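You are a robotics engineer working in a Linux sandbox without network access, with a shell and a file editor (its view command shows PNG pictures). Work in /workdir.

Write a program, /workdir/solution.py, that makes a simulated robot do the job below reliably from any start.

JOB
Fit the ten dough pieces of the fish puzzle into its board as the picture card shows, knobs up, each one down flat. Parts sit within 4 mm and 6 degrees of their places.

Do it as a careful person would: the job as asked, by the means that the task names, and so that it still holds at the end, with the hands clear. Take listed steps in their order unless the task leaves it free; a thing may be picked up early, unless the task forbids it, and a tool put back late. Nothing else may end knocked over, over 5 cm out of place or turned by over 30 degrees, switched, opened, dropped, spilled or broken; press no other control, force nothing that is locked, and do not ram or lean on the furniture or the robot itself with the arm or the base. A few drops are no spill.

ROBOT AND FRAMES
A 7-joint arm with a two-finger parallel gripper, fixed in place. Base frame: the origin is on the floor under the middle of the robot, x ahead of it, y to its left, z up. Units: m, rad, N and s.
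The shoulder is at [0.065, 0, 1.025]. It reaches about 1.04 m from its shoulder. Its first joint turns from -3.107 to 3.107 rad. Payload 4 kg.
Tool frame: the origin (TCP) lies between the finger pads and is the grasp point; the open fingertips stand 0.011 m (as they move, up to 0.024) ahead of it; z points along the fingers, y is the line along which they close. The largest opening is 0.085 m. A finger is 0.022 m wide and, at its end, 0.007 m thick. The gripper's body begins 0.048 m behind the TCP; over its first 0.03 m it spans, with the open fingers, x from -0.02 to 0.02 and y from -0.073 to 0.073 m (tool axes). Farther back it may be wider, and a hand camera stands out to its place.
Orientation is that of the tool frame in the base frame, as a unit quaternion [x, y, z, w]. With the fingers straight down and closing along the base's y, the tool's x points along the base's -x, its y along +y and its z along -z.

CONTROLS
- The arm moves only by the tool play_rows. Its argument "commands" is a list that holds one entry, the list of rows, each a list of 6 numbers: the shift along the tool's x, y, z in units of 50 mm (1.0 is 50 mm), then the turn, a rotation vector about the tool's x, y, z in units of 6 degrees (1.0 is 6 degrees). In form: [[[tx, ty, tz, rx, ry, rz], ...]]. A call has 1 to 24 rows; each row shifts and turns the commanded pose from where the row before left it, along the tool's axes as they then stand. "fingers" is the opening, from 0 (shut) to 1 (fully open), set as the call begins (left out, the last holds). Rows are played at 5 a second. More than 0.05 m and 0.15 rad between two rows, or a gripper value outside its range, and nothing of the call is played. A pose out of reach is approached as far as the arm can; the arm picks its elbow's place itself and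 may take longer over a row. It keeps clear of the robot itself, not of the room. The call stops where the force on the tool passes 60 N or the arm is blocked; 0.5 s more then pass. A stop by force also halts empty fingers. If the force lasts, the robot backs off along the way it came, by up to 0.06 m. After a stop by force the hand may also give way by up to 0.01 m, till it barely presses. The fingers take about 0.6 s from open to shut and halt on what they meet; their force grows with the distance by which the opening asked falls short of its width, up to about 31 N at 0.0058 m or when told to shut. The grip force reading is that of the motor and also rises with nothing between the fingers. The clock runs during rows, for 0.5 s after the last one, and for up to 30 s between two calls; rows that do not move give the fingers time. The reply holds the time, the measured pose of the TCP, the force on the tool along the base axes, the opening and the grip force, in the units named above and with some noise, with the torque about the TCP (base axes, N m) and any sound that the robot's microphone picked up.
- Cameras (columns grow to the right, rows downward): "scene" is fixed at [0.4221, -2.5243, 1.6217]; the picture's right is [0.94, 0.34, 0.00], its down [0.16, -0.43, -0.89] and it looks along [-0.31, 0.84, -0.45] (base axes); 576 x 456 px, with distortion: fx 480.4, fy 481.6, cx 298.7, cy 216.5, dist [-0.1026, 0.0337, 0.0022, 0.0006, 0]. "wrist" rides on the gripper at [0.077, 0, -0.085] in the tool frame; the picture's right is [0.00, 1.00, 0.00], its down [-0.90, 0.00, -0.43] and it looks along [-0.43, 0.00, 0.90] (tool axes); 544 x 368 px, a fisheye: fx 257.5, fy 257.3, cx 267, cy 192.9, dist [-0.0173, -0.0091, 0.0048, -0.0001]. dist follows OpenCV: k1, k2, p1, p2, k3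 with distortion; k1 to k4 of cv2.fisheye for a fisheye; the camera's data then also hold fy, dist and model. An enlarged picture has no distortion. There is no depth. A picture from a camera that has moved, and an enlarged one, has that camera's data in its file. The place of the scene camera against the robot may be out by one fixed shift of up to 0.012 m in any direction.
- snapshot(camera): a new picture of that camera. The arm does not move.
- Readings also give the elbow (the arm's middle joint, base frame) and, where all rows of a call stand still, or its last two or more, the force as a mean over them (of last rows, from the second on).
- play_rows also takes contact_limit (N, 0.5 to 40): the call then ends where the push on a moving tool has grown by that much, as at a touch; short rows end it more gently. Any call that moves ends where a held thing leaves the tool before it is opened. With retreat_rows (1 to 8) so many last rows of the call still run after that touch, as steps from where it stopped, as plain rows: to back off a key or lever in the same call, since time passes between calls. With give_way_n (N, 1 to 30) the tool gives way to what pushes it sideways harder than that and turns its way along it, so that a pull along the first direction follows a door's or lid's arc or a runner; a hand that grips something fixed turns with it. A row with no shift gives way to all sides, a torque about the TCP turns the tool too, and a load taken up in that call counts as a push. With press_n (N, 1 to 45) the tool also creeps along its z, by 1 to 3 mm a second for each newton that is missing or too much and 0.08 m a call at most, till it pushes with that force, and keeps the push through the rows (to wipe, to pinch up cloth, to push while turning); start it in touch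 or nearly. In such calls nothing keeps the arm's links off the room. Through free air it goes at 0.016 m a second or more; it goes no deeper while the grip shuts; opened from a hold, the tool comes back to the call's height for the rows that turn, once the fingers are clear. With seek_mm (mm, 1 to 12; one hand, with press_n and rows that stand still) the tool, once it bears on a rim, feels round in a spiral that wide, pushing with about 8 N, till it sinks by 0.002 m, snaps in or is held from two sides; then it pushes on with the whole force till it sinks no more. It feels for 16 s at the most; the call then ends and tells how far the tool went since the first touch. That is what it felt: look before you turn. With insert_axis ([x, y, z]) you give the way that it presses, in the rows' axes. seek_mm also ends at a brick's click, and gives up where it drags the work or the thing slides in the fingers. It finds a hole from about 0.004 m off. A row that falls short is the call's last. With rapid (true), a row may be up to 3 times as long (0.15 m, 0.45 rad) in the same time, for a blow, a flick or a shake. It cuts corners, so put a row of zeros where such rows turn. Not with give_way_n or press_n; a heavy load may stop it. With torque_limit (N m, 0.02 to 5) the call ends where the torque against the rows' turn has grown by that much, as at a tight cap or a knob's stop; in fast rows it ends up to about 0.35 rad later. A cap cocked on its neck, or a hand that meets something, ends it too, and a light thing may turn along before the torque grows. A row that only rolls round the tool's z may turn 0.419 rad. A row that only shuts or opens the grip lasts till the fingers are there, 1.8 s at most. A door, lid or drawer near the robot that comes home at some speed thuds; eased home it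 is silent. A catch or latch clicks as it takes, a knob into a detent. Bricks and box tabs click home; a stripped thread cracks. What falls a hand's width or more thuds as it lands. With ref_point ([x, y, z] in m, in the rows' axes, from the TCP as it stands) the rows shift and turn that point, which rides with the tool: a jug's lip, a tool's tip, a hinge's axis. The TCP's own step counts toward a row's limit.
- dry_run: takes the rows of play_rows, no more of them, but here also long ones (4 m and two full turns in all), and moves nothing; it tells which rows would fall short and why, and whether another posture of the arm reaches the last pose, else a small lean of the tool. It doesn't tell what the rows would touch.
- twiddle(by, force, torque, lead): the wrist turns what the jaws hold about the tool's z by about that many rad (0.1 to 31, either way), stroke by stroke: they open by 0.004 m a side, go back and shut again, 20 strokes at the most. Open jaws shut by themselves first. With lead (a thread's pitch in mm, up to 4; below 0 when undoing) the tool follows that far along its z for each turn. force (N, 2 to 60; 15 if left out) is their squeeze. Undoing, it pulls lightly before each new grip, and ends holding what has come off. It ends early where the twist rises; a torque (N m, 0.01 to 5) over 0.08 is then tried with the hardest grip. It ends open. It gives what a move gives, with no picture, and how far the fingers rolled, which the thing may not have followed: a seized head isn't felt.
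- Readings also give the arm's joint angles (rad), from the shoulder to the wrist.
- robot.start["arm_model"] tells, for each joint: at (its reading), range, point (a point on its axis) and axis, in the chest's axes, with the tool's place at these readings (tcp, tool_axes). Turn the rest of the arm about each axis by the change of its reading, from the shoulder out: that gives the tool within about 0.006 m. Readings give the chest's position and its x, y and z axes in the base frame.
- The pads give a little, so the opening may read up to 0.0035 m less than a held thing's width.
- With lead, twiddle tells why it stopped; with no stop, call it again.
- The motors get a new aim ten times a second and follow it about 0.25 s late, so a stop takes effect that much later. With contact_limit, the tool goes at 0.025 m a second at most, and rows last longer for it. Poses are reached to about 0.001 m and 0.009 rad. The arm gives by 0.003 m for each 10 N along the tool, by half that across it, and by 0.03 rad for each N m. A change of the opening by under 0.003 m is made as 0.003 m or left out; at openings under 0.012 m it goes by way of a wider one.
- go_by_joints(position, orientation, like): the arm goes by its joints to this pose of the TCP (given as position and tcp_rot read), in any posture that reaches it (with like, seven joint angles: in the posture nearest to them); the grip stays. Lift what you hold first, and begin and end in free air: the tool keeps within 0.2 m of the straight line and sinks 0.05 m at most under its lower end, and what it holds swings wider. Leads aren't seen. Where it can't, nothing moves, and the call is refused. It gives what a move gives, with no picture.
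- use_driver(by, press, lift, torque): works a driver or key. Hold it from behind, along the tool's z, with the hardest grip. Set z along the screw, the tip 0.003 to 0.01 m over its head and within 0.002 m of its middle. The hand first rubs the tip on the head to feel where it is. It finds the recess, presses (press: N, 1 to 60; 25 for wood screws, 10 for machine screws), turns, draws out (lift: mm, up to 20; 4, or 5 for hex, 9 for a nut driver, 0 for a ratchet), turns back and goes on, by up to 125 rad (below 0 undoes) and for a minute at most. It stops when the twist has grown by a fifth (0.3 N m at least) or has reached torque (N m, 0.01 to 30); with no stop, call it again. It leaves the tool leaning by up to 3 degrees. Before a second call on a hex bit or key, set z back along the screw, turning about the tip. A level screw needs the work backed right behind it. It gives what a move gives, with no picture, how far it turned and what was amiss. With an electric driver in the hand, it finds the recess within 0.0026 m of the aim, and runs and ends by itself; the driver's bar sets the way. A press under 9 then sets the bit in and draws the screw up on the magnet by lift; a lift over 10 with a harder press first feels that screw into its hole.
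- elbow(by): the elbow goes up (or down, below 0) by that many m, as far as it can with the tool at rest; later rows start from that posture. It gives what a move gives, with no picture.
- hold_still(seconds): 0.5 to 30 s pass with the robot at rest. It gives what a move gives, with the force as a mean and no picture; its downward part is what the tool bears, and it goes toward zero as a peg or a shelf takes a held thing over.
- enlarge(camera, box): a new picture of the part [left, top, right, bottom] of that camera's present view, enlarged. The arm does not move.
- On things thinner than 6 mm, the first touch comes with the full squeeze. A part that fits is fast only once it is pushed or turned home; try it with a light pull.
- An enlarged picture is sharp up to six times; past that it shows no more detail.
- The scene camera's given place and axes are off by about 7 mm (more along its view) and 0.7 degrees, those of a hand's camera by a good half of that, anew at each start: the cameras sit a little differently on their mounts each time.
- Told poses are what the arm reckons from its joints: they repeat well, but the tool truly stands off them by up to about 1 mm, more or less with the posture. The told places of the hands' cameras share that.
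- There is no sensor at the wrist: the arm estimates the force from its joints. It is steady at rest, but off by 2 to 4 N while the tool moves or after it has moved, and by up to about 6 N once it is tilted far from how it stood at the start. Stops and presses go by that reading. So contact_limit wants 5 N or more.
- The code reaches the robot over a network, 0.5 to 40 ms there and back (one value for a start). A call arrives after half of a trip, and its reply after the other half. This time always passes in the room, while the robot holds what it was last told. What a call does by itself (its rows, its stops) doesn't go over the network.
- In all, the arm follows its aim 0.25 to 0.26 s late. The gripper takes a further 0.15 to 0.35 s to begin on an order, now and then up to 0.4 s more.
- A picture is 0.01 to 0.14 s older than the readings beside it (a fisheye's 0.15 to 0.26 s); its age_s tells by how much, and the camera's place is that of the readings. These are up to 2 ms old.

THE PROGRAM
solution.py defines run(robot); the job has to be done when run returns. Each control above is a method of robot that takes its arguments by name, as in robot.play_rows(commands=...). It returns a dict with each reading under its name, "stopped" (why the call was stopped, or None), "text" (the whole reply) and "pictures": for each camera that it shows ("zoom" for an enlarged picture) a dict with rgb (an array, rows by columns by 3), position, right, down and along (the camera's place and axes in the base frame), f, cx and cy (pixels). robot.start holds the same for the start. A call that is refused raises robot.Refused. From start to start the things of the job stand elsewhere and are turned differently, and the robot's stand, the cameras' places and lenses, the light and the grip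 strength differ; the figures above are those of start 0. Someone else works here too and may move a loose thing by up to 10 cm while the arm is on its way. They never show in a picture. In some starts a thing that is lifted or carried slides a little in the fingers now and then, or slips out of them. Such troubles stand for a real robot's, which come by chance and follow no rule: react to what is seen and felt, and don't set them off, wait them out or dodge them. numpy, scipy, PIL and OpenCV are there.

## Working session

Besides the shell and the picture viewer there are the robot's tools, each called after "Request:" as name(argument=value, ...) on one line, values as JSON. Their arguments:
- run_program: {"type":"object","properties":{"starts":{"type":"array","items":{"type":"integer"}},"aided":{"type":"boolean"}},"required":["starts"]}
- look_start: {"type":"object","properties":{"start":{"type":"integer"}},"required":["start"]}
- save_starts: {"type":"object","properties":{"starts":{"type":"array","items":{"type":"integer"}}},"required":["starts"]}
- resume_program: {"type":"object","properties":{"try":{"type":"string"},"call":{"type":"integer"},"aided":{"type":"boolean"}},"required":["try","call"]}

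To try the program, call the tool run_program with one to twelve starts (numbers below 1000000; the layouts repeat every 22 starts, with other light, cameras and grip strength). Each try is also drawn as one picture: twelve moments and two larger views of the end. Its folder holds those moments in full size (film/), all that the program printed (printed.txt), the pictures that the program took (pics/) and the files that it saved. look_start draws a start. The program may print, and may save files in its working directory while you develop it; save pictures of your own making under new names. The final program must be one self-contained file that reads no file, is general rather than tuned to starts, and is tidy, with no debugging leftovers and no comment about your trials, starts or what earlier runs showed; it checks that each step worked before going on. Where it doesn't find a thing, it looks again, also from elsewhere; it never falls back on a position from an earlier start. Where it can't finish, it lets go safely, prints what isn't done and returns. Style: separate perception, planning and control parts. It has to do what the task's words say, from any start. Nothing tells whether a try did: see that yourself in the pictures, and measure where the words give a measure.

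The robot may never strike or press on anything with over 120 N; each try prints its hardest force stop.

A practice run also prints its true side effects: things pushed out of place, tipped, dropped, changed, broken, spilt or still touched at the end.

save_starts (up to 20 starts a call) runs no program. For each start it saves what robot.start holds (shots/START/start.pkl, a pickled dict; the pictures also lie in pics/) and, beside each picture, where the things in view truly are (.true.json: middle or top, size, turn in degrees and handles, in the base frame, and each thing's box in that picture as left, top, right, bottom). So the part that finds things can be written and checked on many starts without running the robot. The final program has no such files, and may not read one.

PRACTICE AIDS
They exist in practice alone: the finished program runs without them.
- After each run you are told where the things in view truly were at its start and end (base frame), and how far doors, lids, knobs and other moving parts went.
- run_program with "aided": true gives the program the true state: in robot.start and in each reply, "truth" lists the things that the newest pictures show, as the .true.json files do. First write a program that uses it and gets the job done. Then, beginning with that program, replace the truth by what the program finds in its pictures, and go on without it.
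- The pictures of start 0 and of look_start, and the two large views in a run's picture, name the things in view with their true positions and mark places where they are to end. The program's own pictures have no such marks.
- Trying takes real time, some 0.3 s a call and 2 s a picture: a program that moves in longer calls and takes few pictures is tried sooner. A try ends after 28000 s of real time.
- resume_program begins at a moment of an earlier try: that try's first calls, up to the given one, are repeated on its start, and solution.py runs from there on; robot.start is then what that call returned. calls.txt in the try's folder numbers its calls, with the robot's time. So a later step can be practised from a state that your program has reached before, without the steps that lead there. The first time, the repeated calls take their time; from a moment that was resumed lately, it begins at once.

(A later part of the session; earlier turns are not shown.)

```bash
cd /workdir; cat dev/e6.py; cat dev/e8.py; cat dev/t1.py; cat dev/t5.py; cat dev/mont.py; cat runs/014_start0/printed.txt | head -80
```

```text
import pickle
Table=namedtuple('Table','pose half')
class Arm:
    def __init__(s,robot,pl):
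        s.robot=robot; s.state=robot.start; s.pl=pl; s.log=[]
        T=s.pose(); yaw=pl.unwound(T[:3,3],np.arctan2(T[1,1],T[0,1])-np.pi/2)
        s.stance=Stance(T[:3,3]+0.0145*T[:3,2],yaw,0.); s.w=robot.start['pictures']['wrist']
        w=s.w; s.cam=np.linalg.inv(T)@frame(w['position'],np.c_[w['right'],w['down'],w['along']])
    def pose(s): return frame(s.state['position'],Rotation.from_quat(s.state['tcp_rot']).as_matrix())
    def play(s,rows,**kw):
        for k in range(0,len(rows),24):
            s.state=s.robot.play_rows(commands=[[[float(v) for v in r] for r in rows[k:k+24]]],**kw)
            if s.state['stopped']: print('STOP',s.state['stopped'],s.state['text'][:300]); return False
        return True
    def follow(s,way,step=0.04,ang=0.13,still=0,**kw):
        rows=[];T=s.pose();a=s.stance
        for b in way:
            n=int(max(1,np.ceil(np.linalg.norm(b.point-a.point)/step-1e-6),np.ceil(np.hypot(b.yaw-a.yaw,b.tilt-a.tilt)/ang)))
            for i in range(1,n+1):
                U=a.toward(b,i/n).pose(); D=np.linalg.inv(T)@U; T=U
                rows.append(np.r_[D[:3,3]/0.05,Rotation.from_matrix(D[:3,:3]).as_rotvec()/(6*DEG)])
            a=b
        ok=s.play(rows+[[0]*6]*still,**kw); s.stance=a
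        return ok
    def travel(s,b,**kw):
        way=s.pl.route(s.stance,b)
        if way is None: print('no route'); way=[b]
        ok=s.follow(way,**kw); s.report('travel%d'%len(way)); return ok
    def report(s,tag):
        e=difference(s.pose(),s.stance.pose())
        print(' ',tag,'err',np.round(e[:3]*1e3,1),np.round(e[3:]/DEG,1),'q',np.round(s.state['joint angles'],2),'elbow drop',round(s.pl.raised_elbow(s.pose())[1][2]-s.state['elbow'][2],3),'g',s.state['grip_width'],s.state['grip_force'],'F',s.state['force'])
    def settle(s,b):
        T=b.pose(); s.state=s.robot.go_by_joints(position=T[:3,3].tolist(),orientation=Rotation.from_matrix(T[:3,:3]).as_quat().tolist(),like=s.state['joint angles']); s.stance=b
        s.play([[0]*6]*2)
    def rec(s,tag,r,key,**kw):
        s.truth=r.get('truth')
        s.log.append(dict(tag=tag,pic=r['pictures'][key],tool=s.pose(),cmd=s.stance.pose(),stance=tuple(s.stance),grip=s.state['grip_width'],gf=s.state['grip_force'],truth=s.truth,**kw))
    def snap(s,tag,**kw): s.rec(tag,s.robot.snapshot(camera='wrist'),'wrist',**kw)
    def zoom(s,tag,P,rad,**kw):
        a=np.linspace(0,2*np.pi,16); q=carry_points(np.linalg.inv(s.pose()@s.cam),P+rad*np.c_[np.cos(a),np.sin(a),0*a])
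        r=np.hypot(q[:,0],q[:,1]); th=np.arctan2(r,q[:,2]); k=s.w['dist']; td=th*(1+k[0]*th**2+k[1]*th**4+k[2]*th**6+k[3]*th**8)
        uv=np.c_[s.w['cx']+s.w['f']*td*q[:,0]/r,s.w['cy']+s.w['fy']*td*q[:,1]/r]
        box=[int(v) for v in (*np.maximum(uv.min(0),0),*np.minimum(uv.max(0),[544,368]))]
        s.rec(tag,s.robot.enlarge(camera='wrist',box=box),'zoom',box=box,**kw)
def truth_pose(t,piece=None):
    T=flat(*t['centre'][:2],t['foot_top_z'][0],t['yaw']*DEG)
    if piece is not None: T=T@flat(*-(piece.outline.min(0)+piece.outline.max(0))/2,0,0)
    return T
def run(robot):
    np.set_printoptions(suppress=True,linewidth=200)
    pl=Planner(robot.start); A=Arm(robot,pl); W={}
    def upd():
        for t in A.truth or []:
            if t['name']=='puzzle board': W['board']=truth_pose(t)
            if t['name']=='puzzle piece':
                k=min(range(10),key=lambda i:abs(SIZES[i]-t['size'][:2]).sum()); c=[i for i in range(10) if abs(SIZES[i]-t['size'][:2]).sum()<0.0005]
                if len(c)>1:
                    if all(i in W for i in c): k=min(c,key=lambda i:np.linalg.norm(W[i][:2,3]-t['centre'][:2]))
                    else: k=[i for i in c if i not in W][0]
                W[k]=truth_pose(t,PIECES[k]); W[k,'t']=t
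    SIZES=np.array([[0.062,0.093],[0.056,0.058],[0.056,0.064],[0.056,0.062],[0.056,0.064],[0.047,0.09],[0.05,0.055],[0.044,0.06],[0.066,0.042],[0.054,0.042]])
    try:
        A.travel(pl.facing(pl.around(45*DEG,0.52,1.1),0,0.4),still=2); A.snap('over'); upd()
        B=W['board']; pl.table=Table(flat(*pl.around(45*DEG,0.66,0.73),-45*DEG),(0.42,0.34)); pl.card=B@flat(0,0.145,0,0)
        for turned,tilt,h in ((0,24,0.16),(-90,0,0.14),(-90,24,0.2),(90,0,0.2),(90,24,0.14),(0,0,0.12)):
            B=W['board']; A.travel(pl.facing(B[:3,3]+h*UP,turned*DEG,tilt*DEG),still=2); A.snap('cal'); A.zoom('cal',B[:3,3],0.13); upd()
        for i in (8,3,1,0,6,5,7,4,2,9):
            P=PIECES[i]; cost,a,b=pl.transfer(W[i],W['board']@P.place)
            print(i,'cost',round(cost,1),'tilt',round(a.tilt/DEG),'r',round(pl.radius(a.point),2),round(pl.radius(b.point),2),'turn',round((b.yaw-a.yaw)/DEG))
            if not np.isfinite(cost): continue
            A.follow([A.stance.level(0.83)]); A.travel(a.level(0.83),fingers=0.33); A.follow([a.raised(0.035)],still=2)
            A.zoom('pre',W[i][:3,3]+0.01*UP,0.07,i=i); upd(); a=a.at(knob_of(W[i]))
            A.settle(a.raised(0.035)); A.follow([a],step=0.012,still=2); A.zoom('open',W[i][:3,3]+0.01*UP,0.06,i=i)
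            A.play([[0]*6]*4,fingers=0.143); A.report('shut'); A.zoom('shut',W[i][:3,3]+0.01*UP,0.06,i=i)
            if not A.follow([a.level(0.807)],step=0.012): continue
            if not A.travel(b.level(0.807),step=0.02,ang=0.08,still=2): A.snap('lost',i=i); upd(); continue
            A.snap('high',i=i); upd(); G=W['board']@P.place; b=b.at(knob_of(G))
            A.follow([b.raised(0.017)],step=0.01); A.settle(b.raised(0.017)); A.snap('hover',i=i); A.zoom('hover',G[:3,3]+0.02*UP,0.075,i=i); upd()
            print('  hover truth',np.round(difference(W[i],G)*[1e3,1e3,1e3,57,57,57],1),W[i,'t']['tilt'])
            A.follow([b.raised(0.007)],step=0.001,contact_limit=6,still=2); A.report('mid'); A.zoom('mid',G[:3,3]+0.02*UP,0.075,i=i); upd()
            print('  mid truth',np.round(difference(W[i],G)*[1e3,1e3,1e3,57,57,57],1),W[i,'t']['tilt'])
            if W[i][2,3]<0.7455:
                A.follow([b],step=0.001,contact_limit=6,still=2); A.report('down')
            A.play([[0]*6]*4,fingers=0.3); A.follow([b.raised(0.04)],step=0.012,still=2); A.snap('after',i=i); A.zoom('after',G[:3,3]+0.01*UP,0.075,i=i); upd()
            print('  end truth',np.round(difference(W[i],G)*[1e3,1e3,1e3,57,57,57],1),W[i,'t']['tilt'])
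        A.follow([A.stance.level(0.85)]); A.travel(pl.facing(W['board'][:3,3]+0.16*UP,0,24*DEG),still=2); A.snap('end'); A.zoom('end',W['board'][:3,3],0.13)
    finally:
        pickle.dump(A.log,open('log.pkl','wb'))
import time
def affine(T,p): return T@frame(axes=np.eye(3)+np.array([[p[0],p[2],0],[p[2],p[1],0],[0,0,0]]))
def run(robot):
    np.set_printoptions(precision=1,suppress=True,linewidth=200)
    pl=Planner(robot.start); A=Arm(robot,pl); W={}; rng=np.random.default_rng(1)
    g=lambda:(round(A.state['t']-t0,1),round(A.state['grip_width']*1e3,1),A.state['grip_force'])
    A.travel(pl.facing(pl.around(45*DEG,0.52,1.1),0,0.4),still=2); A.snap('over'); upd(A,W)
    G=table_balance(A.log[0]['pic']['rgb']); M=nudged(np.eye(4),np.array([.31e-3,3.9e-3,1.7e-3,-.3*DEG,.19*DEG,.05*DEG]))
    def shape(i):
        A.zoom('x',W[i][:3,3]+0.01*UP,0.06,i=i); l=A.log[-1]; v=View(l['pic'],G,M,l['tool'],l['grip']); P=PIECES[i]; T=W[i]
        f=fit_outline(v,P.rim,P.colour,lambda p:affine(nudged(T,p),p[6:]),[.003,.003,.0003,.002,.002,.03,.1,.1,.1],lambda Q:v.hidden(Q,[knob_solid(T)]),(.008,.004,.002,.001))
        W[i]=flat(*f.pose[:2,3],.73,yaw_of(nudged(T,f.params))); return (np.linalg.svd(f.pose[:2,:2])[1][1]-1)*100
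    try:
        for i,seq in ((1,(0.13,)),(2,(0.18,0.135)),(4,(0.135,)),(6,(0.22,0.135)),(8,(0.18,0.13)),(7,(0.17,0.125)),(9,(0.18,0.142))):
            a=pl.facing(knob_of(W[i]),-30*DEG,16*DEG); A.follow([A.stance.level(0.83)]); A.travel(a.level(0.83),fingers=0.33); A.follow([a.raised(0.02)],still=2)
            s=shape(i); a=a.at(knob_of(W[i])); A.settle(a.raised(0.02)); A.follow([a],step=0.01); print(i,seq,'shape %.1f'%s)
            for k in range(7):
                o=[]
                for f in seq:
                    time.sleep(rng.uniform(0,.1)); t0=A.state['t']; A.play([[0]*6],fingers=f); o.append(g())
                A.play([[0]*6]*3); o.append(g()); A.play([[0]*6],fingers=0.33); A.play([[0]*6]*2)
                print('  ',o,'dent %.1f'%shape(i))
    finally:
        pickle.dump(A.log,open('log.pkl','wb'))
import sys,time; sys.path.insert(0,'/workdir')
for f in ('src/a_model.py','src/b1_view.py','src/c_planning.py','dev/armlib.py'): exec(open(f).read())
np.set_printoptions(precision=2,suppress=True,linewidth=190)
K=np.array([1e3,1e3,1e3,57.3,57.3,57.3])
def load(run):
    L=pickle.load(open(run+'/log.pkl','rb')); W={}
    for l in L:
        class A: truth=l['truth']
        upd(A,W); l['W']=dict(W)
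    return L
def view(l,mount=np.eye(4)): return View(l['pic'],G,mount,l['tool'],l['grip'])
def board_fit(v,B,spread,reaches=(0.012,0.005,0.002,0.001),solids=()):
    return fit_outline(v,BOARD_RIM,'wood',lambda p:nudged(B,p),spread,lambda P:v.hidden(P,solids),reaches)
def solve_mount(views,fits):
    B0=fits[0].pose
    Ws=[np.linalg.cholesky(np.linalg.inv(f.covariance+np.diag([.0003]*3+[.001]*3)**2)).T for f in fits]
    def res(x):
        M=nudged(np.eye(4),x[:6]); B=flat(*x[6:])
        r=[w@difference(v.told@M@np.linalg.inv(v.pose)@f.pose,B) for v,f,w in zip(views,fits,Ws)]
        return np.r_[np.concatenate(r),x[:3]/0.004,x[3:6]/0.007,(x[8]-0.73)/0.002]
    s=least_squares(res,np.r_[np.zeros(6),B0[:3,3],yaw_of(B0)],x_scale=1e-3)
    print('mount',s.x[:6]*K,'board',s.x[6:9]*1e3,s.x[9]/DEG,'rms',np.sqrt(np.mean(s.fun**2)),'sd',np.sqrt(np.diag(np.linalg.inv(s.jac.T@s.jac)))[:9]*1e3)
    return nudged(np.eye(4),s.x[:6]),flat(*s.x[6:])
def draw(v,rim,pose,solids=(),board=None,im=None,k=2):
    if im is None: im=cv2.resize(np.uint8(np.clip(v.rgb*1.2,0,255)),None,fx=k,fy=k)
    P=carry_points(pose,silhouette(rim,carry_points(np.linalg.inv(pose),v.eye))); h=v.hidden(P,solids)
    if board is not None: h|=v.sunken(P,board)
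    for q,hh in zip(v.pixels(P),h):
        if abs(q).max()<5000: cv2.circle(im,tuple(np.int32((q*k+(k-1)/2)*16)),16,(255,0,255) if hh else (0,255,255),-1,cv2.LINE_AA,4)
    return im
if __name__=='__main__':
  L=load('runs/011_start0'); G=table_balance(L[0]['pic']['rgb']); print(G)
  for kind in ('fish','zoom'):
    M=np.eye(4); C=[l for l in L if l['tag']=='cal' and ('dist' in l['pic'])==(kind=='fish')]; B=C[0]['W']['board']
    for it in range(2):
        vs=[view(l,M) for l in C]; t=time.time(); fs=[board_fit(v,B,[.01]*3+[.02]*3) for v in vs]; print(time.time()-t)
        for f in fs: print(difference(f.pose,B)*K,np.sqrt(np.diag(f.covariance))*K,round(f.support,2),f.length)
        M,B=solve_mount(vs,fs)
  pickle.dump((G,M,B),open('dev/cal0.pkl','wb'))
  ims=[]
  for l in [l for l in L if l['tag'] in('open','hover') and 'dist' not in l['pic']][3:7]:
    v=view(l,M); U,V=np.meshgrid(np.arange(0,v.rgb.shape[1]),np.arange(0,v.rgb.shape[0])); d=np.c_[(U.ravel()-v.lens['cx'])/v.lens['f'],(V.ravel()-v.lens['cy'])/v.lens['f'],np.ones(U.size)]*0.3
    h=v.hidden(carry_points(v.pose,d)).reshape(U.shape); im=np.uint8(np.clip(v.rgb*1.6,0,255)); im[cv2.morphologyEx(np.uint8(h),cv2.MORPH_GRADIENT,np.ones((2,2)))>0]=(0,255,255); ims.append(cv2.resize(im,(700,700)))
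  cv2.imwrite('pics/m.png',np.vstack([np.hstack(ims[:2]),np.hstack(ims[2:])])[...,::-1])
exec(open('dev/t1.py').read().split("if __name__")[0])
L=load('runs/012_start0'); G,M,B=pickle.load(open('dev/cal0.pkl','rb'))
def squashed(T,u,sy,sx,sz=0):
    u=T[:3,:3].T@u; u[2]=0; u=unit(u); w=np.cross(UP,u)
    return T@frame(axes=np.eye(3)+sy*np.outer(u,u)+sx*np.outer(w,w)+sz*np.outer(UP,UP))
ims=[]
for n,l in enumerate(L[1:]):
    v=view(l,M); i=l['i']; P=PIECES[i]; T=flat(*l['W'][i][:2,3],.73+(0.0035 if l['tag']=='lift' else 0),yaw_of(l['W'][i])); u=v.tool[:3,1]
    f=fit_outline(v,P.rim,P.colour,lambda p:squashed(nudged(T,p),u,p[6],p[7]),[.003,.003,.0003,.002,.002,.03,.1,.05],lambda Q:v.hidden(Q,[knob_solid(T)]),(.008,.004,.002,.001))
    kn=carry_points(np.linalg.inv(v.tool),knob_of(f.pose))
    if i in(1,2,4): print(l['tag'],i,round(l['stance'][2]/DEG),l['grip'],l['gf'],'p',f.params[:6]*K,'sq %',f.params[6:]*100,'sd',np.sqrt(np.diag(f.covariance))[[0,1,5,6,7]]*[1e3,1e3,57,100,100],round(f.support,2),f.length,'knob',kn*1e3)
    if i==2 and l['tag'] in('shut','lift'): ims.append(draw(v,P.rim,f.pose,[knob_solid(T)],k=1)[60:480,60:480])
cv2.imwrite('pics/m.png',np.vstack([np.hstack(ims[r*4:r*4+4]) for r in range(3)])[...,::-1])
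import pickle,sys,cv2,numpy as np
L=pickle.load(open(sys.argv[1]+'/log.pkl','rb')); tags=sys.argv[2].split(','); n=int(sys.argv[3]); sz=int(sys.argv[4]) if len(sys.argv)>4 else 400
ims=[]
for l in L:
    if l['tag'] in tags and 'dist' not in l['pic']:
        im=l['pic']['rgb']; k=sz/max(im.shape[:2]); im=cv2.resize(im,None,fx=k,fy=k,interpolation=cv2.INTER_AREA); o=np.zeros((sz,sz,3),np.uint8); o[:im.shape[0],:im.shape[1]]=im[:sz,:sz]
        cv2.putText(o,f"{l['tag']} {l.get('i','')} {l['grip']} {l['gf']}",(3,18),0,.55,(255,255,255),2); ims.append(o)
ims=ims[:24]
while len(ims)%n: ims.append(ims[0]*0)
cv2.imwrite('pics/m.png',np.vstack([np.hstack(ims[r:r+n]) for r in range(0,len(ims),n)])[...,::-1])
  travel1 err [-0.  -0.5  0.3] [-0.1 -0.1 -0.1] q [ 1.1  0.2  0.5  1.5 -0.1  1.1  0.1] elbow drop 0.002 g 0.0851 0.1 F [-1.9, -1.6, -0.1]
no route
  travel1 err [-0.3 -0.  -0.4] [ 0.3 -0.1 -0.1] q [ 1.3  0.5  0.7  2.1 -0.5  0.4 -0.1] elbow drop 0.018 g 0.0283 0.1 F [-1.2, 1.9, -1.1]
1 (0.13,) shape 0.1
   STOP stopped in row 3: the held thing left the tool; th
   [(1.3, 11.9, 8.6), (2.4, 13.3, 4.4)] dent -1.2
   [(1.3, 12.3, 4.9), (2.4, 11.9, 2.8)] dent -1.1
   STOP stopped in row 3: the held thing left the tool; th
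   [(1.1, 11.9, 6.9), (2.6, 11.2, 1.4)] dent -16.2
   [(1.2, 11.5, 1.2), (2.3, 11.2, 0.6)] dent -15.7
   [(1.2, 11.5, 1.2), (2.3, 11.5, 0.4)] dent -15.7
   [(1.2, 11.5, 0.6), (2.3, 11.5, 0.2)] dent -15.2
   [(1.2, 11.5, 0.2), (2.3, 11.5, 0.1)] dent -15.2
  travel1 err [ 0.5  0.2 -0.1] [-0.  -0.   0.1] q [ 1.   0.5  0.8  2.1 -0.5  0.4 -0.1] elbow drop 0.019 g 0.0283 0.0 F [-1.2, 1.8, -0.6]
2 (0.18, 0.135) shape -2.1
   [(1.2, 15.7, 0.2), (1.1, 12.3, 6.1), (2.2, 11.9, 4.0)] dent -2.1
   [(1.0, 15.7, 0.0), (1.4, 12.3, 4.4), (2.4, 11.9, 4.0)] dent -2.2
   [(1.2, 15.7, 0.1), (1.2, 12.3, 5.8), (2.3, 11.9, 3.9)] dent -2.2
   [(1.0, 15.7, 0.0), (1.3, 12.3, 5.3), (2.4, 11.9, 3.6)] dent -2.2
   [(1.0, 15.7, 0.0), (1.3, 12.9, 6.5), (2.4, 11.9, 3.7)] dent -2.1
   [(1.2, 15.7, 0.1), (1.1, 12.3, 5.8), (2.2, 11.9, 4.2)] dent -2.3
   [(1.2, 15.7, 0.1), (1.4, 12.3, 5.5), (2.5, 11.9, 3.9)] dent -1.9
  travel1 err [ 0.2 -1.1  0.1] [-0.4  0.1  0. ] q [ 0.8  0.6  0.8  2.  -0.6  0.5 -0.1] elbow drop 0.027 g 0.0276 0.0 F [-2.4, 0.7, -0.3]
4 (0.135,) shape -0.3
   STOP stopped in row 3: the held thing left the tool; th
   [(1.3, 12.3, 5.0), (2.6, 16.1, 2.3)] dent -13.7
   [(1.2, 11.9, 0.7), (2.3, 11.9, 0.7)] dent -13.7
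   [(1.2, 11.9, 0.3), (2.4, 11.9, 1.0)] dent -13.7
   [(1.2, 11.9, 0.6), (2.3, 11.9, 0.4)] dent -13.7
   [(1.2, 11.5, 2.1), (2.3, 11.5, 1.5)] dent -13.7
   [(1.2, 11.9, 0.8), (2.3, 11.5, 1.1)] dent -13.7
   [(1.1, 11.9, 0.4), (2.2, 11.9, 0.5)] dent -13.6
  travel1 err [ 0.8 -0.4 -0.7] [-0.7  0.3 -0.3] q [ 0.9  0.7  0.7  1.7 -0.5  0.7 -0.1] elbow drop 0.029 g 0.0276 0.0 F [-2.4, -0.5, -0.5]
6 (0.22, 0.135) shape -1.3
   [(1.0, 18.9, 0.0), (1.0, 12.9, 6.8), (2.1, 11.9, 4.0)] dent -2.2
   [(1.1, 18.9, 0.0), (1.4, 12.3, 5.2), (2.5, 11.9, 3.4)] dent -2.1
   STOP stopped in row 3: the held thing left the tool; th
   [(1.2, 18.5, 0.1), (1.3, 12.3, 5.2), (2.7, 14.0, 1.9)] dent -20.7
   [(1.0, 19.2, 0.0), (1.1, 11.2, 0.0), (2.3, 11.2, 0.2)] dent -20.9
   [(1.1, 19.2, 0.0), (1.1, 11.2, 0.1), (2.2, 11.2, 0.0)] dent -20.8
   [(1.0, 19.2, 0.1), (0.9, 11.2, 0.0), (2.0, 11.2, 0.1)] dent -20.9
   [(1.2, 19.2, 0.1), (1.2, 11.2, 0.0), (2.3, 11.2, 0.1)] dent -20.9
  travel1 err [-0.2  1.  -0.9] [-0.1  0.2  0.2] q [ 0.9  0.9  0.7  1.4 -0.5  0.8 -0.2] elbow drop 0.031 g 0.028 0.0 F [-3.4, -0.7, -0.5]
8 (0.18, 0.13) shape -0.7
   [(1.2, 15.0, 0.0), (2.4, 10.9, 9.7), (3.5, 10.5, 7.8)] dent -7.4
   [(1.2, 15.7, 0.0), (1.0, 12.3, 3.9), (2.1, 11.5, 1.6)] dent -7.4
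   STOP stopped in row 1: the held thing left the tool; th
   [(1.0, 15.7, 0.1), (2.0, 11.9, 2.5), (3.2, 11.9, 1.8)] dent -8.1
   [(0.9, 15.7, 0.1), (1.0, 11.9, 3.3), (2.1, 11.5, 1.5)] dent -8.1
   STOP stopped in row 3: the held thing left the tool; th
   [(1.2, 15.0, 0.1), (1.0, 11.5, 17.2), (1.9, 11.9, 2.6)] dent -8.0
   [(1.1, 15.7, 0.0), (1.0, 11.9, 2.7), (2.1, 11.5, 2.0)] dent -8.1
   STOP stopped in row 3: the held thing left the tool; th
   [(1.2, 15.7, 0.0), (0.9, 11.5, 16.4), (1.7, 12.9, 1.2)] dent -8.0
  travel1 err [-0.2 -1.   0.8] [ 0.1 -0.   0.2] q [ 1.7  0.5  0.5  2.  -0.2  0.4 -0.4] elbow drop 0.007 g 0.028 0.0 F [-0.1, -0.1, -1.2]
7 (0.17, 0.125) shape -1.5
   STOP stopped in row 3: the held thing left the tool; th
   [(1.2, 14.0, 0.0), (1.3, 11.5, 15.0), (2.2, 12.3, 3.5)] dent -7.5
   [(1.2, 14.0, 0.2), (1.3, 11.9, 4.4), (2.4, 11.5, 3.2)] dent -7.6
   [(1.2, 14.0, 0.1), (1.1, 11.9, 3.7), (2.2, 11.5, 3.0)] dent -7.5
   [(1.3, 14.0, 0.0), (1.2, 11.9, 4.5), (2.3, 11.5, 2.3)] dent -7.6
   [(1.2, 14.0, 0.0), (1.3, 11.5, 4.9), (2.4, 11.2, 3.5)] dent -7.6
   STOP stopped in row 1: the held thing left the tool; th
   [(1.1, 14.7, 0.0), (2.1, 12.3, 4.1), (3.2, 11.5, 1.8)] dent -8.2
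   [(1.2, 14.3, 0.0), (1.3, 11.9, 3.0), (2.4, 11.5, 2.2)] dent -8.2
  travel1 err [-0.2  1.6 -1.1] [-0.1 -0.2 -0.3] q [ 1.8  0.7  0.3  1.7 -0.1  0.6 -0.5] elbow drop 0.004 g 0.0283 0.1 F [-2.3, -1.8, -1.1]
9 (0.18, 0.142) shape -0.7
   STOP stopped in row 1: the held thing left the tool; th
   [(1.1, 15.0, 0.1), (1.3, 12.3, 0.0), (1.8, 22.0, 0.0)] dent -0.6
   STOP stopped in row 3: the held thing left the tool; th
   [(1.2, 15.0, 0.1), (1.2, 11.9, 0.0), (2.0, 13.3, 3.8)] dent -0.5
   [(1.1, 14.7, 0.1), (1.2, 12.9, 2.4), (2.4, 12.9, 2.1)] dent -0.5
   STOP stopped in row 3: the held thing left the tool; th
   [(1.2, 15.7, 0.1), (1.3, 12.9, 14.1), (2.1, 18.5, 2.7)] dent -0.5
   STOP stopped in row 2: the held thing left the tool; th
   [(1.2, 15.0, 0.0), (1.3, 10.5, 30.0), (2.0, 12.3, 0.1)] dent -8.8
   [(1.2, 14.7, 0.1), (1.2, 11.9, 0.5), (2.3, 11.9, 0.9)] dent -8.5
   [(1.2, 15.0, 0.0), (1.2, 11.9, 0.2), (2.3, 11.9, 0.4)] dent -8.4
```

View /workdir/start0/pics/000_scene.png

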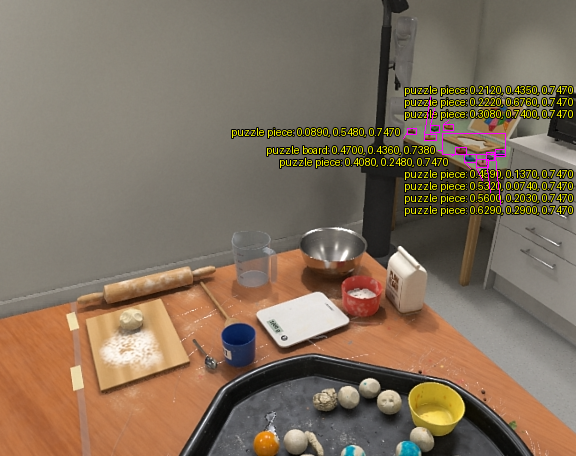

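View /workdir/start0/pics/000_wrist.png

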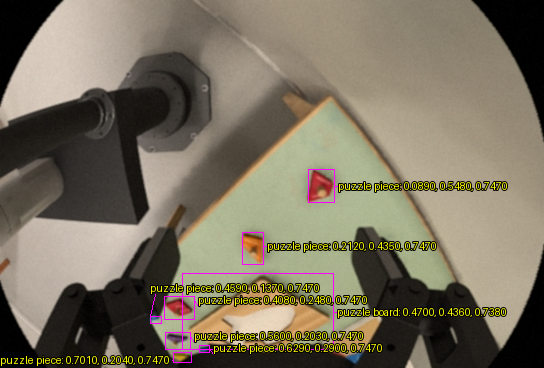

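```bash
cd /workdir; head -40 runs/014_start0/calls.txt | cut -c1-260; ls runs/014_start0
```

```text
1 4.8 s play_rows
2 4.8 s snapshot
3 6.7 s play_rows
4 8.4 s play_rows
5 9.7 s play_rows
6 9.7 s enlarge
7 10.5 s go_by_joints
8 11.4 s play_rows
9 12.3 s play_rows
10 13.6 s play_rows
11 14.7 s play_rows
12 15.8 s play_rows
13 16.6 s play_rows
14 16.6 s enlarge
15 17.9 s play_rows
16 19.0 s play_rows
17 20.1 s play_rows
18 21.0 s play_rows
19 21.0 s enlarge
20 22.1 s play_rows
21 23.6 s play_rows
22 24.7 s play_rows
23 25.6 s play_rows
24 25.6 s enlarge
25 26.8 s play_rows
26 27.9 s play_rows
27 29.0 s play_rows
28 29.9 s play_rows
29 29.9 s enlarge
30 31.1 s play_rows
31 32.2 s play_rows
32 33.3 s play_rows
33 34.2 s play_rows
34 34.2 s enlarge
35 35.4 s play_rows
36 36.5 s play_rows
37 37.6 s play_rows
38 38.5 s play_rows
39 38.5 s enlarge
40 39.7 s play_rows
calls.txt
film
film.png
log.pkl
pics
printed.txt
solution.py
```

```bash
cd /workdir; cat > solution.py <<'EOF'
import time, numpy as np
def run(robot):
    s=robot.start; print({k:v for k,v in s.items() if k not in('pictures','arm_model','truth')})
    def show(tag,r): print(tag,r['t'],r['grip_width'],r['grip_force'],r['stopped'],r['text'][:400].replace('\n',' | '))
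    Z=[[[0.]*6]]
    show('rows',robot.play_rows(commands=Z,fingers=0.33))
    for f,kw in ((robot.elbow,dict(by=0.0)),(robot.elbow,dict(by=0.001)),(robot.elbow,dict(by=0.01)),(robot.hold_still,dict(seconds=0.5)),(robot.go_by_joints,dict(position=s['position'],orientation=s['tcp_rot'])),
                 (robot.play_rows,dict(commands=Z)),(robot.play_rows,dict(commands=[[[0,0,.02,0,0,0]]],fingers=0.135)),(robot.play_rows,dict(commands=Z)),(robot.play_rows,dict(commands=Z,fingers=0.135)),(robot.play_rows,dict(commands=Z,rapid=True)),(robot.snapshot,dict(camera='wrist')),(robot.dry_run,dict(commands=Z))):
        try:
            r=f(**kw); print(list(kw),[k for k in r]) if 't' not in r else show(str(list(kw)),r)
        except robot.Refused as e: print('refused',kw,e)
    print(r['text']); r=robot.snapshot(camera='wrist'); print(r['text'],{k:v for k,v in r['pictures']['wrist'].items() if k!='rgb'})
EOF
```

```text
(no output)
```

Request:
run_program(starts=[0], aided=true)

```text
start 0: the program ran to its end; ended at 10 s after 14 calls; force stops 0; side effects: none; picture: runs/015_start0/film.png
truly, at the start (base frame, m): puzzle board middle [0.47, 0.436, 0.738], turned -43.0 degrees; puzzle piece middle [0.701, 0.204, 0.747], turned -49.0 degrees; puzzle piece middle [0.408, 0.248, 0.747], turned -160.0 degrees; puzzle piece middle [0.459, 0.137, 0.747], turned 34.0 degrees; puzzle piece middle [0.308, 0.74, 0.747], turned 21.0 degrees; puzzle piece middle [0.532, 0.074, 0.747], turned -75.0 degrees; puzzle piece middle [0.222, 0.676, 0.747], turned 166.0 degrees; puzzle piece middle [0.56, 0.203, 0.747], turned 51.0 degrees; puzzle piece middle [0.212, 0.435, 0.747], turned 80.0 degrees; puzzle piece middle [0.629, 0.29, 0.747], turned -131.0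 degrees; puzzle piece middle [0.089, 0.548, 0.747], turned 162.0 degrees
truly, at the end (base frame, m): puzzle board middle [0.47, 0.436, 0.738], turned -43.0 degrees; puzzle piece middle [0.701, 0.204, 0.747], turned -49.0 degrees; puzzle piece middle [0.408, 0.248, 0.747], turned -160.0 degrees; puzzle piece middle [0.459, 0.137, 0.747], turned 34.0 degrees; puzzle piece middle [0.308, 0.74, 0.747], turned 21.0 degrees; puzzle piece middle [0.532, 0.074, 0.747], turned -75.0 degrees; puzzle piece middle [0.222, 0.676, 0.747], turned 166.0 degrees; puzzle piece middle [0.56, 0.203, 0.747], turned 51.0 degrees; puzzle piece middle [0.212, 0.435, 0.747], turned 80.0 degrees; puzzle piece middle [0.629, 0.29, 0.747], turned -131.0 degrees; puzzle piece middle [0.089, 0.548, 0.747], turned 162.0 degrees
, 0.1619, 1.413] | joints allow a turn about the tool's z of: [0.175, -2.618] | chest position: [-0.0001, -0.0001, 1.0247] | chest a
['commands', 'fingers'] 7.5 0.0115 0.1 None t: 7.5 | position: [-0.0134, 0.4596, 1.03] | tcp_rot: [0.0, 1.0, 0.0, 0.0] | force: [-0.5, 0.8, -0.2] | torque: [-0.18, -0.03, 0.01] | grip_width: 0.0115 | grip_force: 0.1 | joint angles: [1.625, 0.396, -0.152, 1.415, 0.059, 1.332, 1.363] | elbow: [0.057, 0.1619, 1.413] | joints allow a turn about the tool's z of: [0.175, -2.618] | chest position: [-0.0001, -0.0001, 1.0247] | chest axes: [[1.0, 0.0, 0.0], [0.0, 1.0, 0.
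['commands'] 8.2 0.0115 0.0 None t: 8.2 | position: [-0.0134, 0.4596, 1.0301] | tcp_rot: [0.0, 1.0, 0.0, 0.0] | force: [-0.5, 0.8, -0.2] | mean force: [-0.45, 0.77, -0.22] | torque: [-0.18, -0.03, 0.01] | grip_width: 0.0115 | grip_force: 0.0 | joint angles: [1.625, 0.396, -0.152, 1.415, 0.059, 1.332, 1.363] | elbow: [0.057, 0.1619, 1.413] | joints allow a turn about the tool's z of: [0.175, -2.618] | chest position: [-0.0001, -0.0001, 1.0247] | chest ax
['commands', 'fingers'] 8.9 0.0115 0.1 None t: 8.9 | position: [-0.0134, 0.4596, 1.0301] | tcp_rot: [0.0, 1.0, 0.0, 0.0] | force: [-0.4, 0.8, -0.3] | mean force: [-0.45, 0.78, -0.23] | torque: [-0.18, -0.02, 0.01] | grip_width: 0.0115 | grip_force: 0.1 | joint angles: [1.625, 0.396, -0.152, 1.415, 0.059, 1.332, 1.363] | elbow: [0.057, 0.1619, 1.413] | joints allow a turn about the tool's z of: [0.175, -2.618] | chest position: [-0.0001, -0.0001, 1.0247] | chest ax
['commands', 'rapid'] 9.6 0.0115 0.1 None t: 9.6 | position: [-0.0134, 0.4596, 1.0301] | tcp_rot: [0.0, 1.0, 0.0, 0.0] | force: [-0.4, 0.8, -0.2] | mean force: [-0.43, 0.79, -0.24] | torque: [-0.18, -0.02, 0.01] | grip_width: 0.0115 | grip_force: 0.1 | joint angles: [1.625, 0.396, -0.152, 1.415, 0.059, 1.332, 1.363] | elbow: [0.057, 0.1619, 1.413] | joints allow a turn about the tool's z of: [0.175, -2.618] | chest position: [-0.0001, -0.0001, 1.0247] | chest ax
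['camera'] ['stopped', 'text', 'taken', 'truth', 'pictures']
['commands'] ['stopped', 'text', 'every row is in reach', 'truth', 'pictures']
every row is in reach
taken {'position': array([-0.0904,  0.4598,  1.1148]), 'right': array([-4.e-04,  1.e+00,  3.e-04]), 'down': array([9.033e-01, 2.000e-04, 4.289e-01]), 'along': array([ 4.289e-01,  5.000e-04, -9.033e-01]), 'f': 257.5, 'cx': 267.0, 'cy': 192.9, 'fy': 257.3, 'dist': array([-0.0173, -0.0091,  0.0048, -0.0001]), 'model': 'fisheye', 'age_s': 0.246}
```

```bash
cd /workdir; cut -c1-150 runs/015_start0/printed.txt; cat runs/015_start0/calls.txt
```

```text
{'stopped': None, 'text': 't: 0.0\nposition: [-0.0137, 0.4595, 1.0309]\ntcp_rot: [-0.001, 1.0, 0.0, 0.0]\nforce: [0.0, 0.0, 0.0]\ntorque: [0.0, 0.0, 0
rows 1.3 0.0276 0.0 None t: 1.3 | position: [-0.0132, 0.4596, 1.0311] | tcp_rot: [0.0, 1.0, 0.0, 0.0] | force: [-0.4, -0.4, 0.1] | mean force: [-0.36,
['by'] 2.1 0.0276 0.1 None t: 2.1 | position: [-0.0132, 0.4596, 1.0311] | tcp_rot: [0.0, 1.0, 0.0, 0.0] | force: [-0.4, -0.4, 0.2] | torque: [0.07, -0
['by'] 2.9 0.0276 0.0 None t: 2.9 | position: [-0.0132, 0.4596, 1.0311] | tcp_rot: [0.0, 1.0, 0.0, 0.0] | force: [-0.4, -0.4, 0.1] | torque: [0.06, -0
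['by'] 3.7 0.0276 0.1 None t: 3.7 | position: [-0.0132, 0.4596, 1.0311] | tcp_rot: [0.0, 1.0, 0.0, 0.0] | force: [-0.4, -0.4, 0.2] | torque: [0.06, -0
['seconds'] 4.7 0.0276 0.0 None t: 4.7 | position: [-0.0132, 0.4596, 1.0311] | tcp_rot: [0.0, 1.0, 0.0, 0.0] | force: [-0.3, -0.4, 0.2] | mean force: 
['position', 'orientation'] 5.6 0.0276 0.1 None t: 5.6 | position: [-0.0133, 0.4595, 1.0311] | tcp_rot: [0.0, 1.0, 0.001, 0.0] | force: [-0.8, -0.3, 0
['commands'] 6.3 0.0276 0.0 None t: 6.3 | position: [-0.0132, 0.4595, 1.031] | tcp_rot: [0.0, 1.0, 0.0, 0.0] | force: [-0.9, -0.3, 0.0] | mean force: 
['commands', 'fingers'] 7.5 0.0115 0.1 None t: 7.5 | position: [-0.0134, 0.4596, 1.03] | tcp_rot: [0.0, 1.0, 0.0, 0.0] | force: [-0.5, 0.8, -0.2] | to
['commands'] 8.2 0.0115 0.0 None t: 8.2 | position: [-0.0134, 0.4596, 1.0301] | tcp_rot: [0.0, 1.0, 0.0, 0.0] | force: [-0.5, 0.8, -0.2] | mean force:
['commands', 'fingers'] 8.9 0.0115 0.1 None t: 8.9 | position: [-0.0134, 0.4596, 1.0301] | tcp_rot: [0.0, 1.0, 0.0, 0.0] | force: [-0.4, 0.8, -0.3] | 
['commands', 'rapid'] 9.6 0.0115 0.1 None t: 9.6 | position: [-0.0134, 0.4596, 1.0301] | tcp_rot: [0.0, 1.0, 0.0, 0.0] | force: [-0.4, 0.8, -0.2] | me
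['camera'] ['stopped', 'text', 'taken', 'truth', 'pictures']
['commands'] ['stopped', 'text', 'every row is in reach', 'truth', 'pictures']
every row is in reach
taken {'position': array([-0.0904,  0.4598,  1.1148]), 'right': array([-4.e-04,  1.e+00,  3.e-04]), 'down': array([9.033e-01, 2.000e-04, 4.289e-01]), 
1 1.3 s play_rows
2 2.1 s elbow
3 2.9 s elbow
4 3.7 s elbow
5 4.7 s hold_still
6 5.6 s go_by_joints
7 6.3 s play_rows
8 7.5 s play_rows
9 8.2 s play_rows
10 8.9 s play_rows
11 9.6 s play_rows
12 9.6 s snapshot
13 9.6 s dry_run
14 9.6 s snapshot
```

```bash
cd /workdir; cat > solution.py <<'EOF'
import time, numpy as np
def run(robot):
    Z=[[[0.]*6]]; rng=np.random.default_rng(0)
    for pre,f in ((0.33,0.135),(0.18,0.135),(0.33,0.16),(0.2,0.16),(0.33,0.142)):
        print(pre,f)
        for k in range(14):
            r=robot.play_rows(commands=Z,fingers=pre); w0=r['grip_width']; t=r['t']; d=rng.uniform(0,.1); time.sleep(d); o=[]
            for kw in (dict(fingers=f),{},{}):
                r=robot.play_rows(commands=Z,**kw); o.append((round(r['t']-t,1),round(r['grip_width']*1e3,1),r['grip_force'],'S' if r['stopped'] else ''))
            print('  %.2f'%d,round(w0*1e3,1),*o)
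    print('.'*3000)
EOF
```

```text
(no output)
```

Request:
run_program(starts=[0], aided=true)

```text
start 0: the program ran to its end; ended at 257 s after 280 calls; force stops 0; side effects: none; picture: runs/016_start0/film.png
truly, at the start (base frame, m): puzzle board middle [0.47, 0.436, 0.738], turned -43.0 degrees; puzzle piece middle [0.701, 0.204, 0.747], turned -49.0 degrees; puzzle piece middle [0.408, 0.248, 0.747], turned -160.0 degrees; puzzle piece middle [0.459, 0.137, 0.747], turned 34.0 degrees; puzzle piece middle [0.308, 0.74, 0.747], turned 21.0 degrees; puzzle piece middle [0.532, 0.074, 0.747], turned -75.0 degrees; puzzle piece middle [0.222, 0.676, 0.747], turned 166.0 degrees; puzzle piece middle [0.56, 0.203, 0.747], turned 51.0 degrees; puzzle piece middle [0.212, 0.435, 0.747], turned 80.0 degrees; puzzle piece middle [0.629, 0.29, 0.747], turned -131.0 degrees; puzzle piece middle [0.089, 0.548, 0.747], turned 162.0 degrees
truly, at the end (base frame, m): puzzle board middle [0.47, 0.436, 0.738], turned -43.0 degrees; puzzle piece middle [0.701, 0.204, 0.747], turned -49.0 degrees; puzzle piece middle [0.408, 0.248, 0.747], turned -160.0 degrees; puzzle piece middle [0.459, 0.137, 0.747], turned 34.0 degrees; puzzle piece middle [0.308, 0.74, 0.747], turned 21.0 degrees; puzzle piece middle [0.532, 0.074, 0.747], turned -75.0 degrees; puzzle piece middle [0.222, 0.676, 0.747], turned 166.0 degrees; puzzle piece middle [0.56, 0.203, 0.747], turned 51.0 degrees; puzzle piece middle [0.212, 0.435, 0.747], turned 80.0 degrees; puzzle piece middle [0.629, 0.29, 0.747], turned -131.0 degrees; puzzle piece middle [0.089, 0.548, 0.747], turned 162.0 degrees
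................................................................................................................................................................................................................................................................................................................................................................................................................................................................................................................................................................................................................................................................................................................................................................................................................................................................................................................................................................................................................................................................................................................................................................................................................................................................................................................................................................................................................................................................................................................................................................................................................................................................................................................................................................................................................................................................................................................................................................................................................................................................................................................................................................................................................................................................................................................................................................................................................................................................................................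...................................................................................................
```

```bash
cd /workdir; cut -c1-100 runs/016_start0/printed.txt | tr -d "(),'"
```

```text
0.33 0.135
  0.06 27.6 1.2 11.5 0.0  1.9 11.5 0.1  2.6 11.5 0.0 
  0.03 27.6 1.1 11.5 0.0  1.8 11.5 0.1  2.5 11.5 0.1 
  0.00 27.6 1.1 11.5 0.0  1.8 11.5 0.0  2.5 11.5 0.0 
  0.00 27.6 1.1 11.5 0.1  1.9 11.5 0.0  2.6 11.5 0.1 
  0.08 27.6 1.2 11.5 0.1  1.9 11.5 0.1  2.6 11.5 0.1 
  0.09 27.6 1.4 11.5 0.0  2.1 11.5 0.0  2.8 11.5 0.0 
  0.06 27.6 1.0 11.5 0.1  1.7 11.5 0.0  2.4 11.5 0.1 
  0.07 27.6 1.0 11.5 0.1  1.7 11.5 0.1  2.4 11.5 0.1 
  0.05 27.6 1.1 11.5 0.0  1.8 11.5 0.1  2.5 11.5 0.0 
  0.09 27.6 1.2 11.5 0.1  1.9 11.5 0.0  2.6 11.5 0.0 
  0.08 27.6 1.2 11.5 0.1  1.9 11.5 0.1  2.6 11.5 0.1 
  0.00 27.6 1.1 11.5 0.0  1.8 11.5 0.0  2.5 11.5 0.1 
  0.09 27.6 1.2 11.5 0.0  1.9 11.5 0.1  2.6 11.5 0.0 
  0.00 27.6 1.1 11.5 0.0  1.8 11.5 0.0  2.5 11.5 0.1 
0.18 0.135
  0.07 15.7 1.2 11.5 0.1  1.9 11.5 0.1  2.6 11.5 0.1 
  0.02 15.7 0.9 11.5 0.0  1.6 11.5 0.1  2.4 11.5 0.0 
  0.09 15.7 1.2 11.5 0.0  1.9 11.5 0.0  2.6 11.5 0.0 
  0.05 15.7 1.1 11.5 0.1  1.8 11.5 0.0  2.5 11.5 0.1 
  0.03 15.7 0.9 11.5 0.0  1.6 11.5 0.0  2.3 11.5 0.0 
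  0.04 15.7 0.9 11.5 0.0  1.6 11.5 0.0  2.3 11.5 0.0 
  0.00 15.7 0.9 11.5 0.1  1.6 11.5 0.0  2.3 11.5 0.1 
  0.01 15.7 1.1 11.5 0.2  1.8 11.5 0.1  2.5 11.5 0.1 
  0.07 15.7 1.4 11.5 0.0  2.1 11.5 0.0  2.8 11.5 0.1 
  0.06 15.7 1.0 11.5 0.0  1.7 11.5 0.1  2.4 11.5 0.1 
  0.06 15.7 1.1 11.5 0.0  1.8 11.5 0.1  2.5 11.5 0.1 
  0.04 15.7 0.9 11.5 0.1  1.6 11.5 0.0  2.3 11.5 0.1 
  0.10 15.7 1.2 11.5 0.1  1.9 11.5 0.1  2.6 11.5 0.0 
  0.10 15.7 1.0 11.5 0.0  1.7 11.5 0.0  2.4 11.5 0.1 
0.33 0.16
  0.07 27.6 1.2 13.6 0.0  1.9 13.6 0.0  2.6 13.6 0.0 
  0.07 27.6 1.2 13.6 0.1  1.9 13.6 0.1  2.6 13.6 0.1 
  0.07 27.6 1.1 13.6 0.0  1.8 13.6 0.0  2.5 13.6 0.1 
  0.04 27.6 0.9 13.6 0.0  1.6 13.6 0.0  2.3 13.6 0.0 
  0.01 27.6 1.1 13.6 0.0  1.8 13.6 0.0  2.5 13.6 0.1 
  0.07 27.6 1.2 13.6 0.1  1.9 13.6 0.0  2.6 13.6 0.0 
  0.05 27.6 1.2 13.6 0.0  1.9 13.6 0.1  2.6 13.6 0.0 
  0.03 27.6 1.1 13.6 0.1  1.8 13.6 0.0  2.5 13.6 0.0 
  0.05 27.6 1.1 13.6 0.0  1.9 13.6 0.0  2.5 13.6 0.1 
  0.09 27.6 1.1 13.6 0.1  1.9 13.6 0.1  2.5 13.6 0.1 
  0.09 27.6 1.2 13.6 0.1  1.8 13.6 0.1  2.6 13.6 0.0 
  0.04 27.6 1.1 13.6 0.1  1.8 13.6 0.1  2.5 13.6 0.1 
  0.06 27.6 1.2 13.6 0.1  1.9 13.6 0.1  2.6 13.6 0.1 
  0.03 27.6 1.1 13.6 0.1  1.8 13.6 0.1  2.5 13.6 0.0 
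0.2 0.16
  0.06 16.8 1.3 13.6 0.1  2.0 13.6 0.2  2.7 13.6 0.0 
  0.03 16.8 1.2 13.6 0.1  1.9 13.6 0.0  2.6 13.6 0.0 
  0.04 16.8 1.3 13.6 0.2  2.0 13.6 0.0  2.7 13.6 0.1 
  0.09 16.8 1.3 13.6 0.0  2.0 13.6 0.0  2.7 13.6 0.0 
  0.02 16.8 1.2 13.6 0.0  1.9 13.6 0.1  2.6 13.6 0.0 
  0.06 16.8 1.3 13.6 0.0  2.0 13.6 0.2  2.7 13.6 0.0 
  0.01 16.8 1.2 13.6 0.1  1.9 13.6 0.1  2.6 13.6 0.1 
  0.08 16.8 1.3 13.6 0.0  2.0 13.6 0.0  2.7 13.6 0.0 
  0.08 16.8 1.2 13.6 0.1  2.0 13.6 0.0  2.7 13.6 0.0 
  0.02 16.8 1.2 13.6 0.2  1.9 13.6 0.1  2.6 13.6 0.0 
  0.09 16.8 1.3 13.6 0.0  2.0 13.6 0.1  2.7 13.6 0.1 
  0.01 16.8 1.2 13.6 0.0  1.9 13.6 0.1  2.6 13.6 0.1 
  0.03 16.8 1.2 13.6 0.1  2.0 13.6 0.1  2.7 13.6 0.0 
  0.02 16.8 1.2 13.6 0.1  1.9 13.6 0.1  2.6 13.6 0.1 
0.33 0.142
  0.05 27.6 1.1 11.5 0.1  1.8 11.5 0.0  2.5 11.5 0.1 
  0.08 27.6 1.2 11.5 0.0  1.9 11.5 0.1  2.6 11.5 0.1 
  0.02 27.6 1.2 11.5 0.0  1.9 11.5 0.0  2.6 11.5 0.0 
  0.01 27.6 0.9 11.5 0.1  1.6 11.5 0.1  2.3 11.5 0.1 
  0.04 27.6 1.3 11.5 0.1  2.0 11.5 0.1  2.7 11.5 0.0 
  0.02 27.6 1.1 11.5 0.1  1.9 11.5 0.2  2.6 11.5 0.2 
  0.01 27.6 0.9 11.5 0.1  1.6 11.5 0.0  2.3 11.5 0.0 
  0.06 27.6 1.1 11.5 0.1  1.8 11.5 0.1  2.5 11.5 0.0 
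  0.03 27.6 1.2 11.5 0.1  1.9 11.5 0.0  2.6 11.5 0.1 
  0.07 27.6 1.1 11.5 0.0  1.9 11.5 0.1  2.6 11.5 0.1 
  0.02 27.6 0.9 11.5 0.1  1.6 11.5 0.1  2.3 11.5 0.1 
  0.09 27.6 1.2 11.5 0.0  1.9 11.5 0.1  2.6 11.5 0.0 
  0.04 27.6 1.1 11.5 0.0  1.8 11.5 0.1  2.5 11.5 0.0 
  0.01 27.6 1.2 11.5 0.2  1.8 11.5 0.1  2.5 11.5 0.1 
....................................................................................................
```

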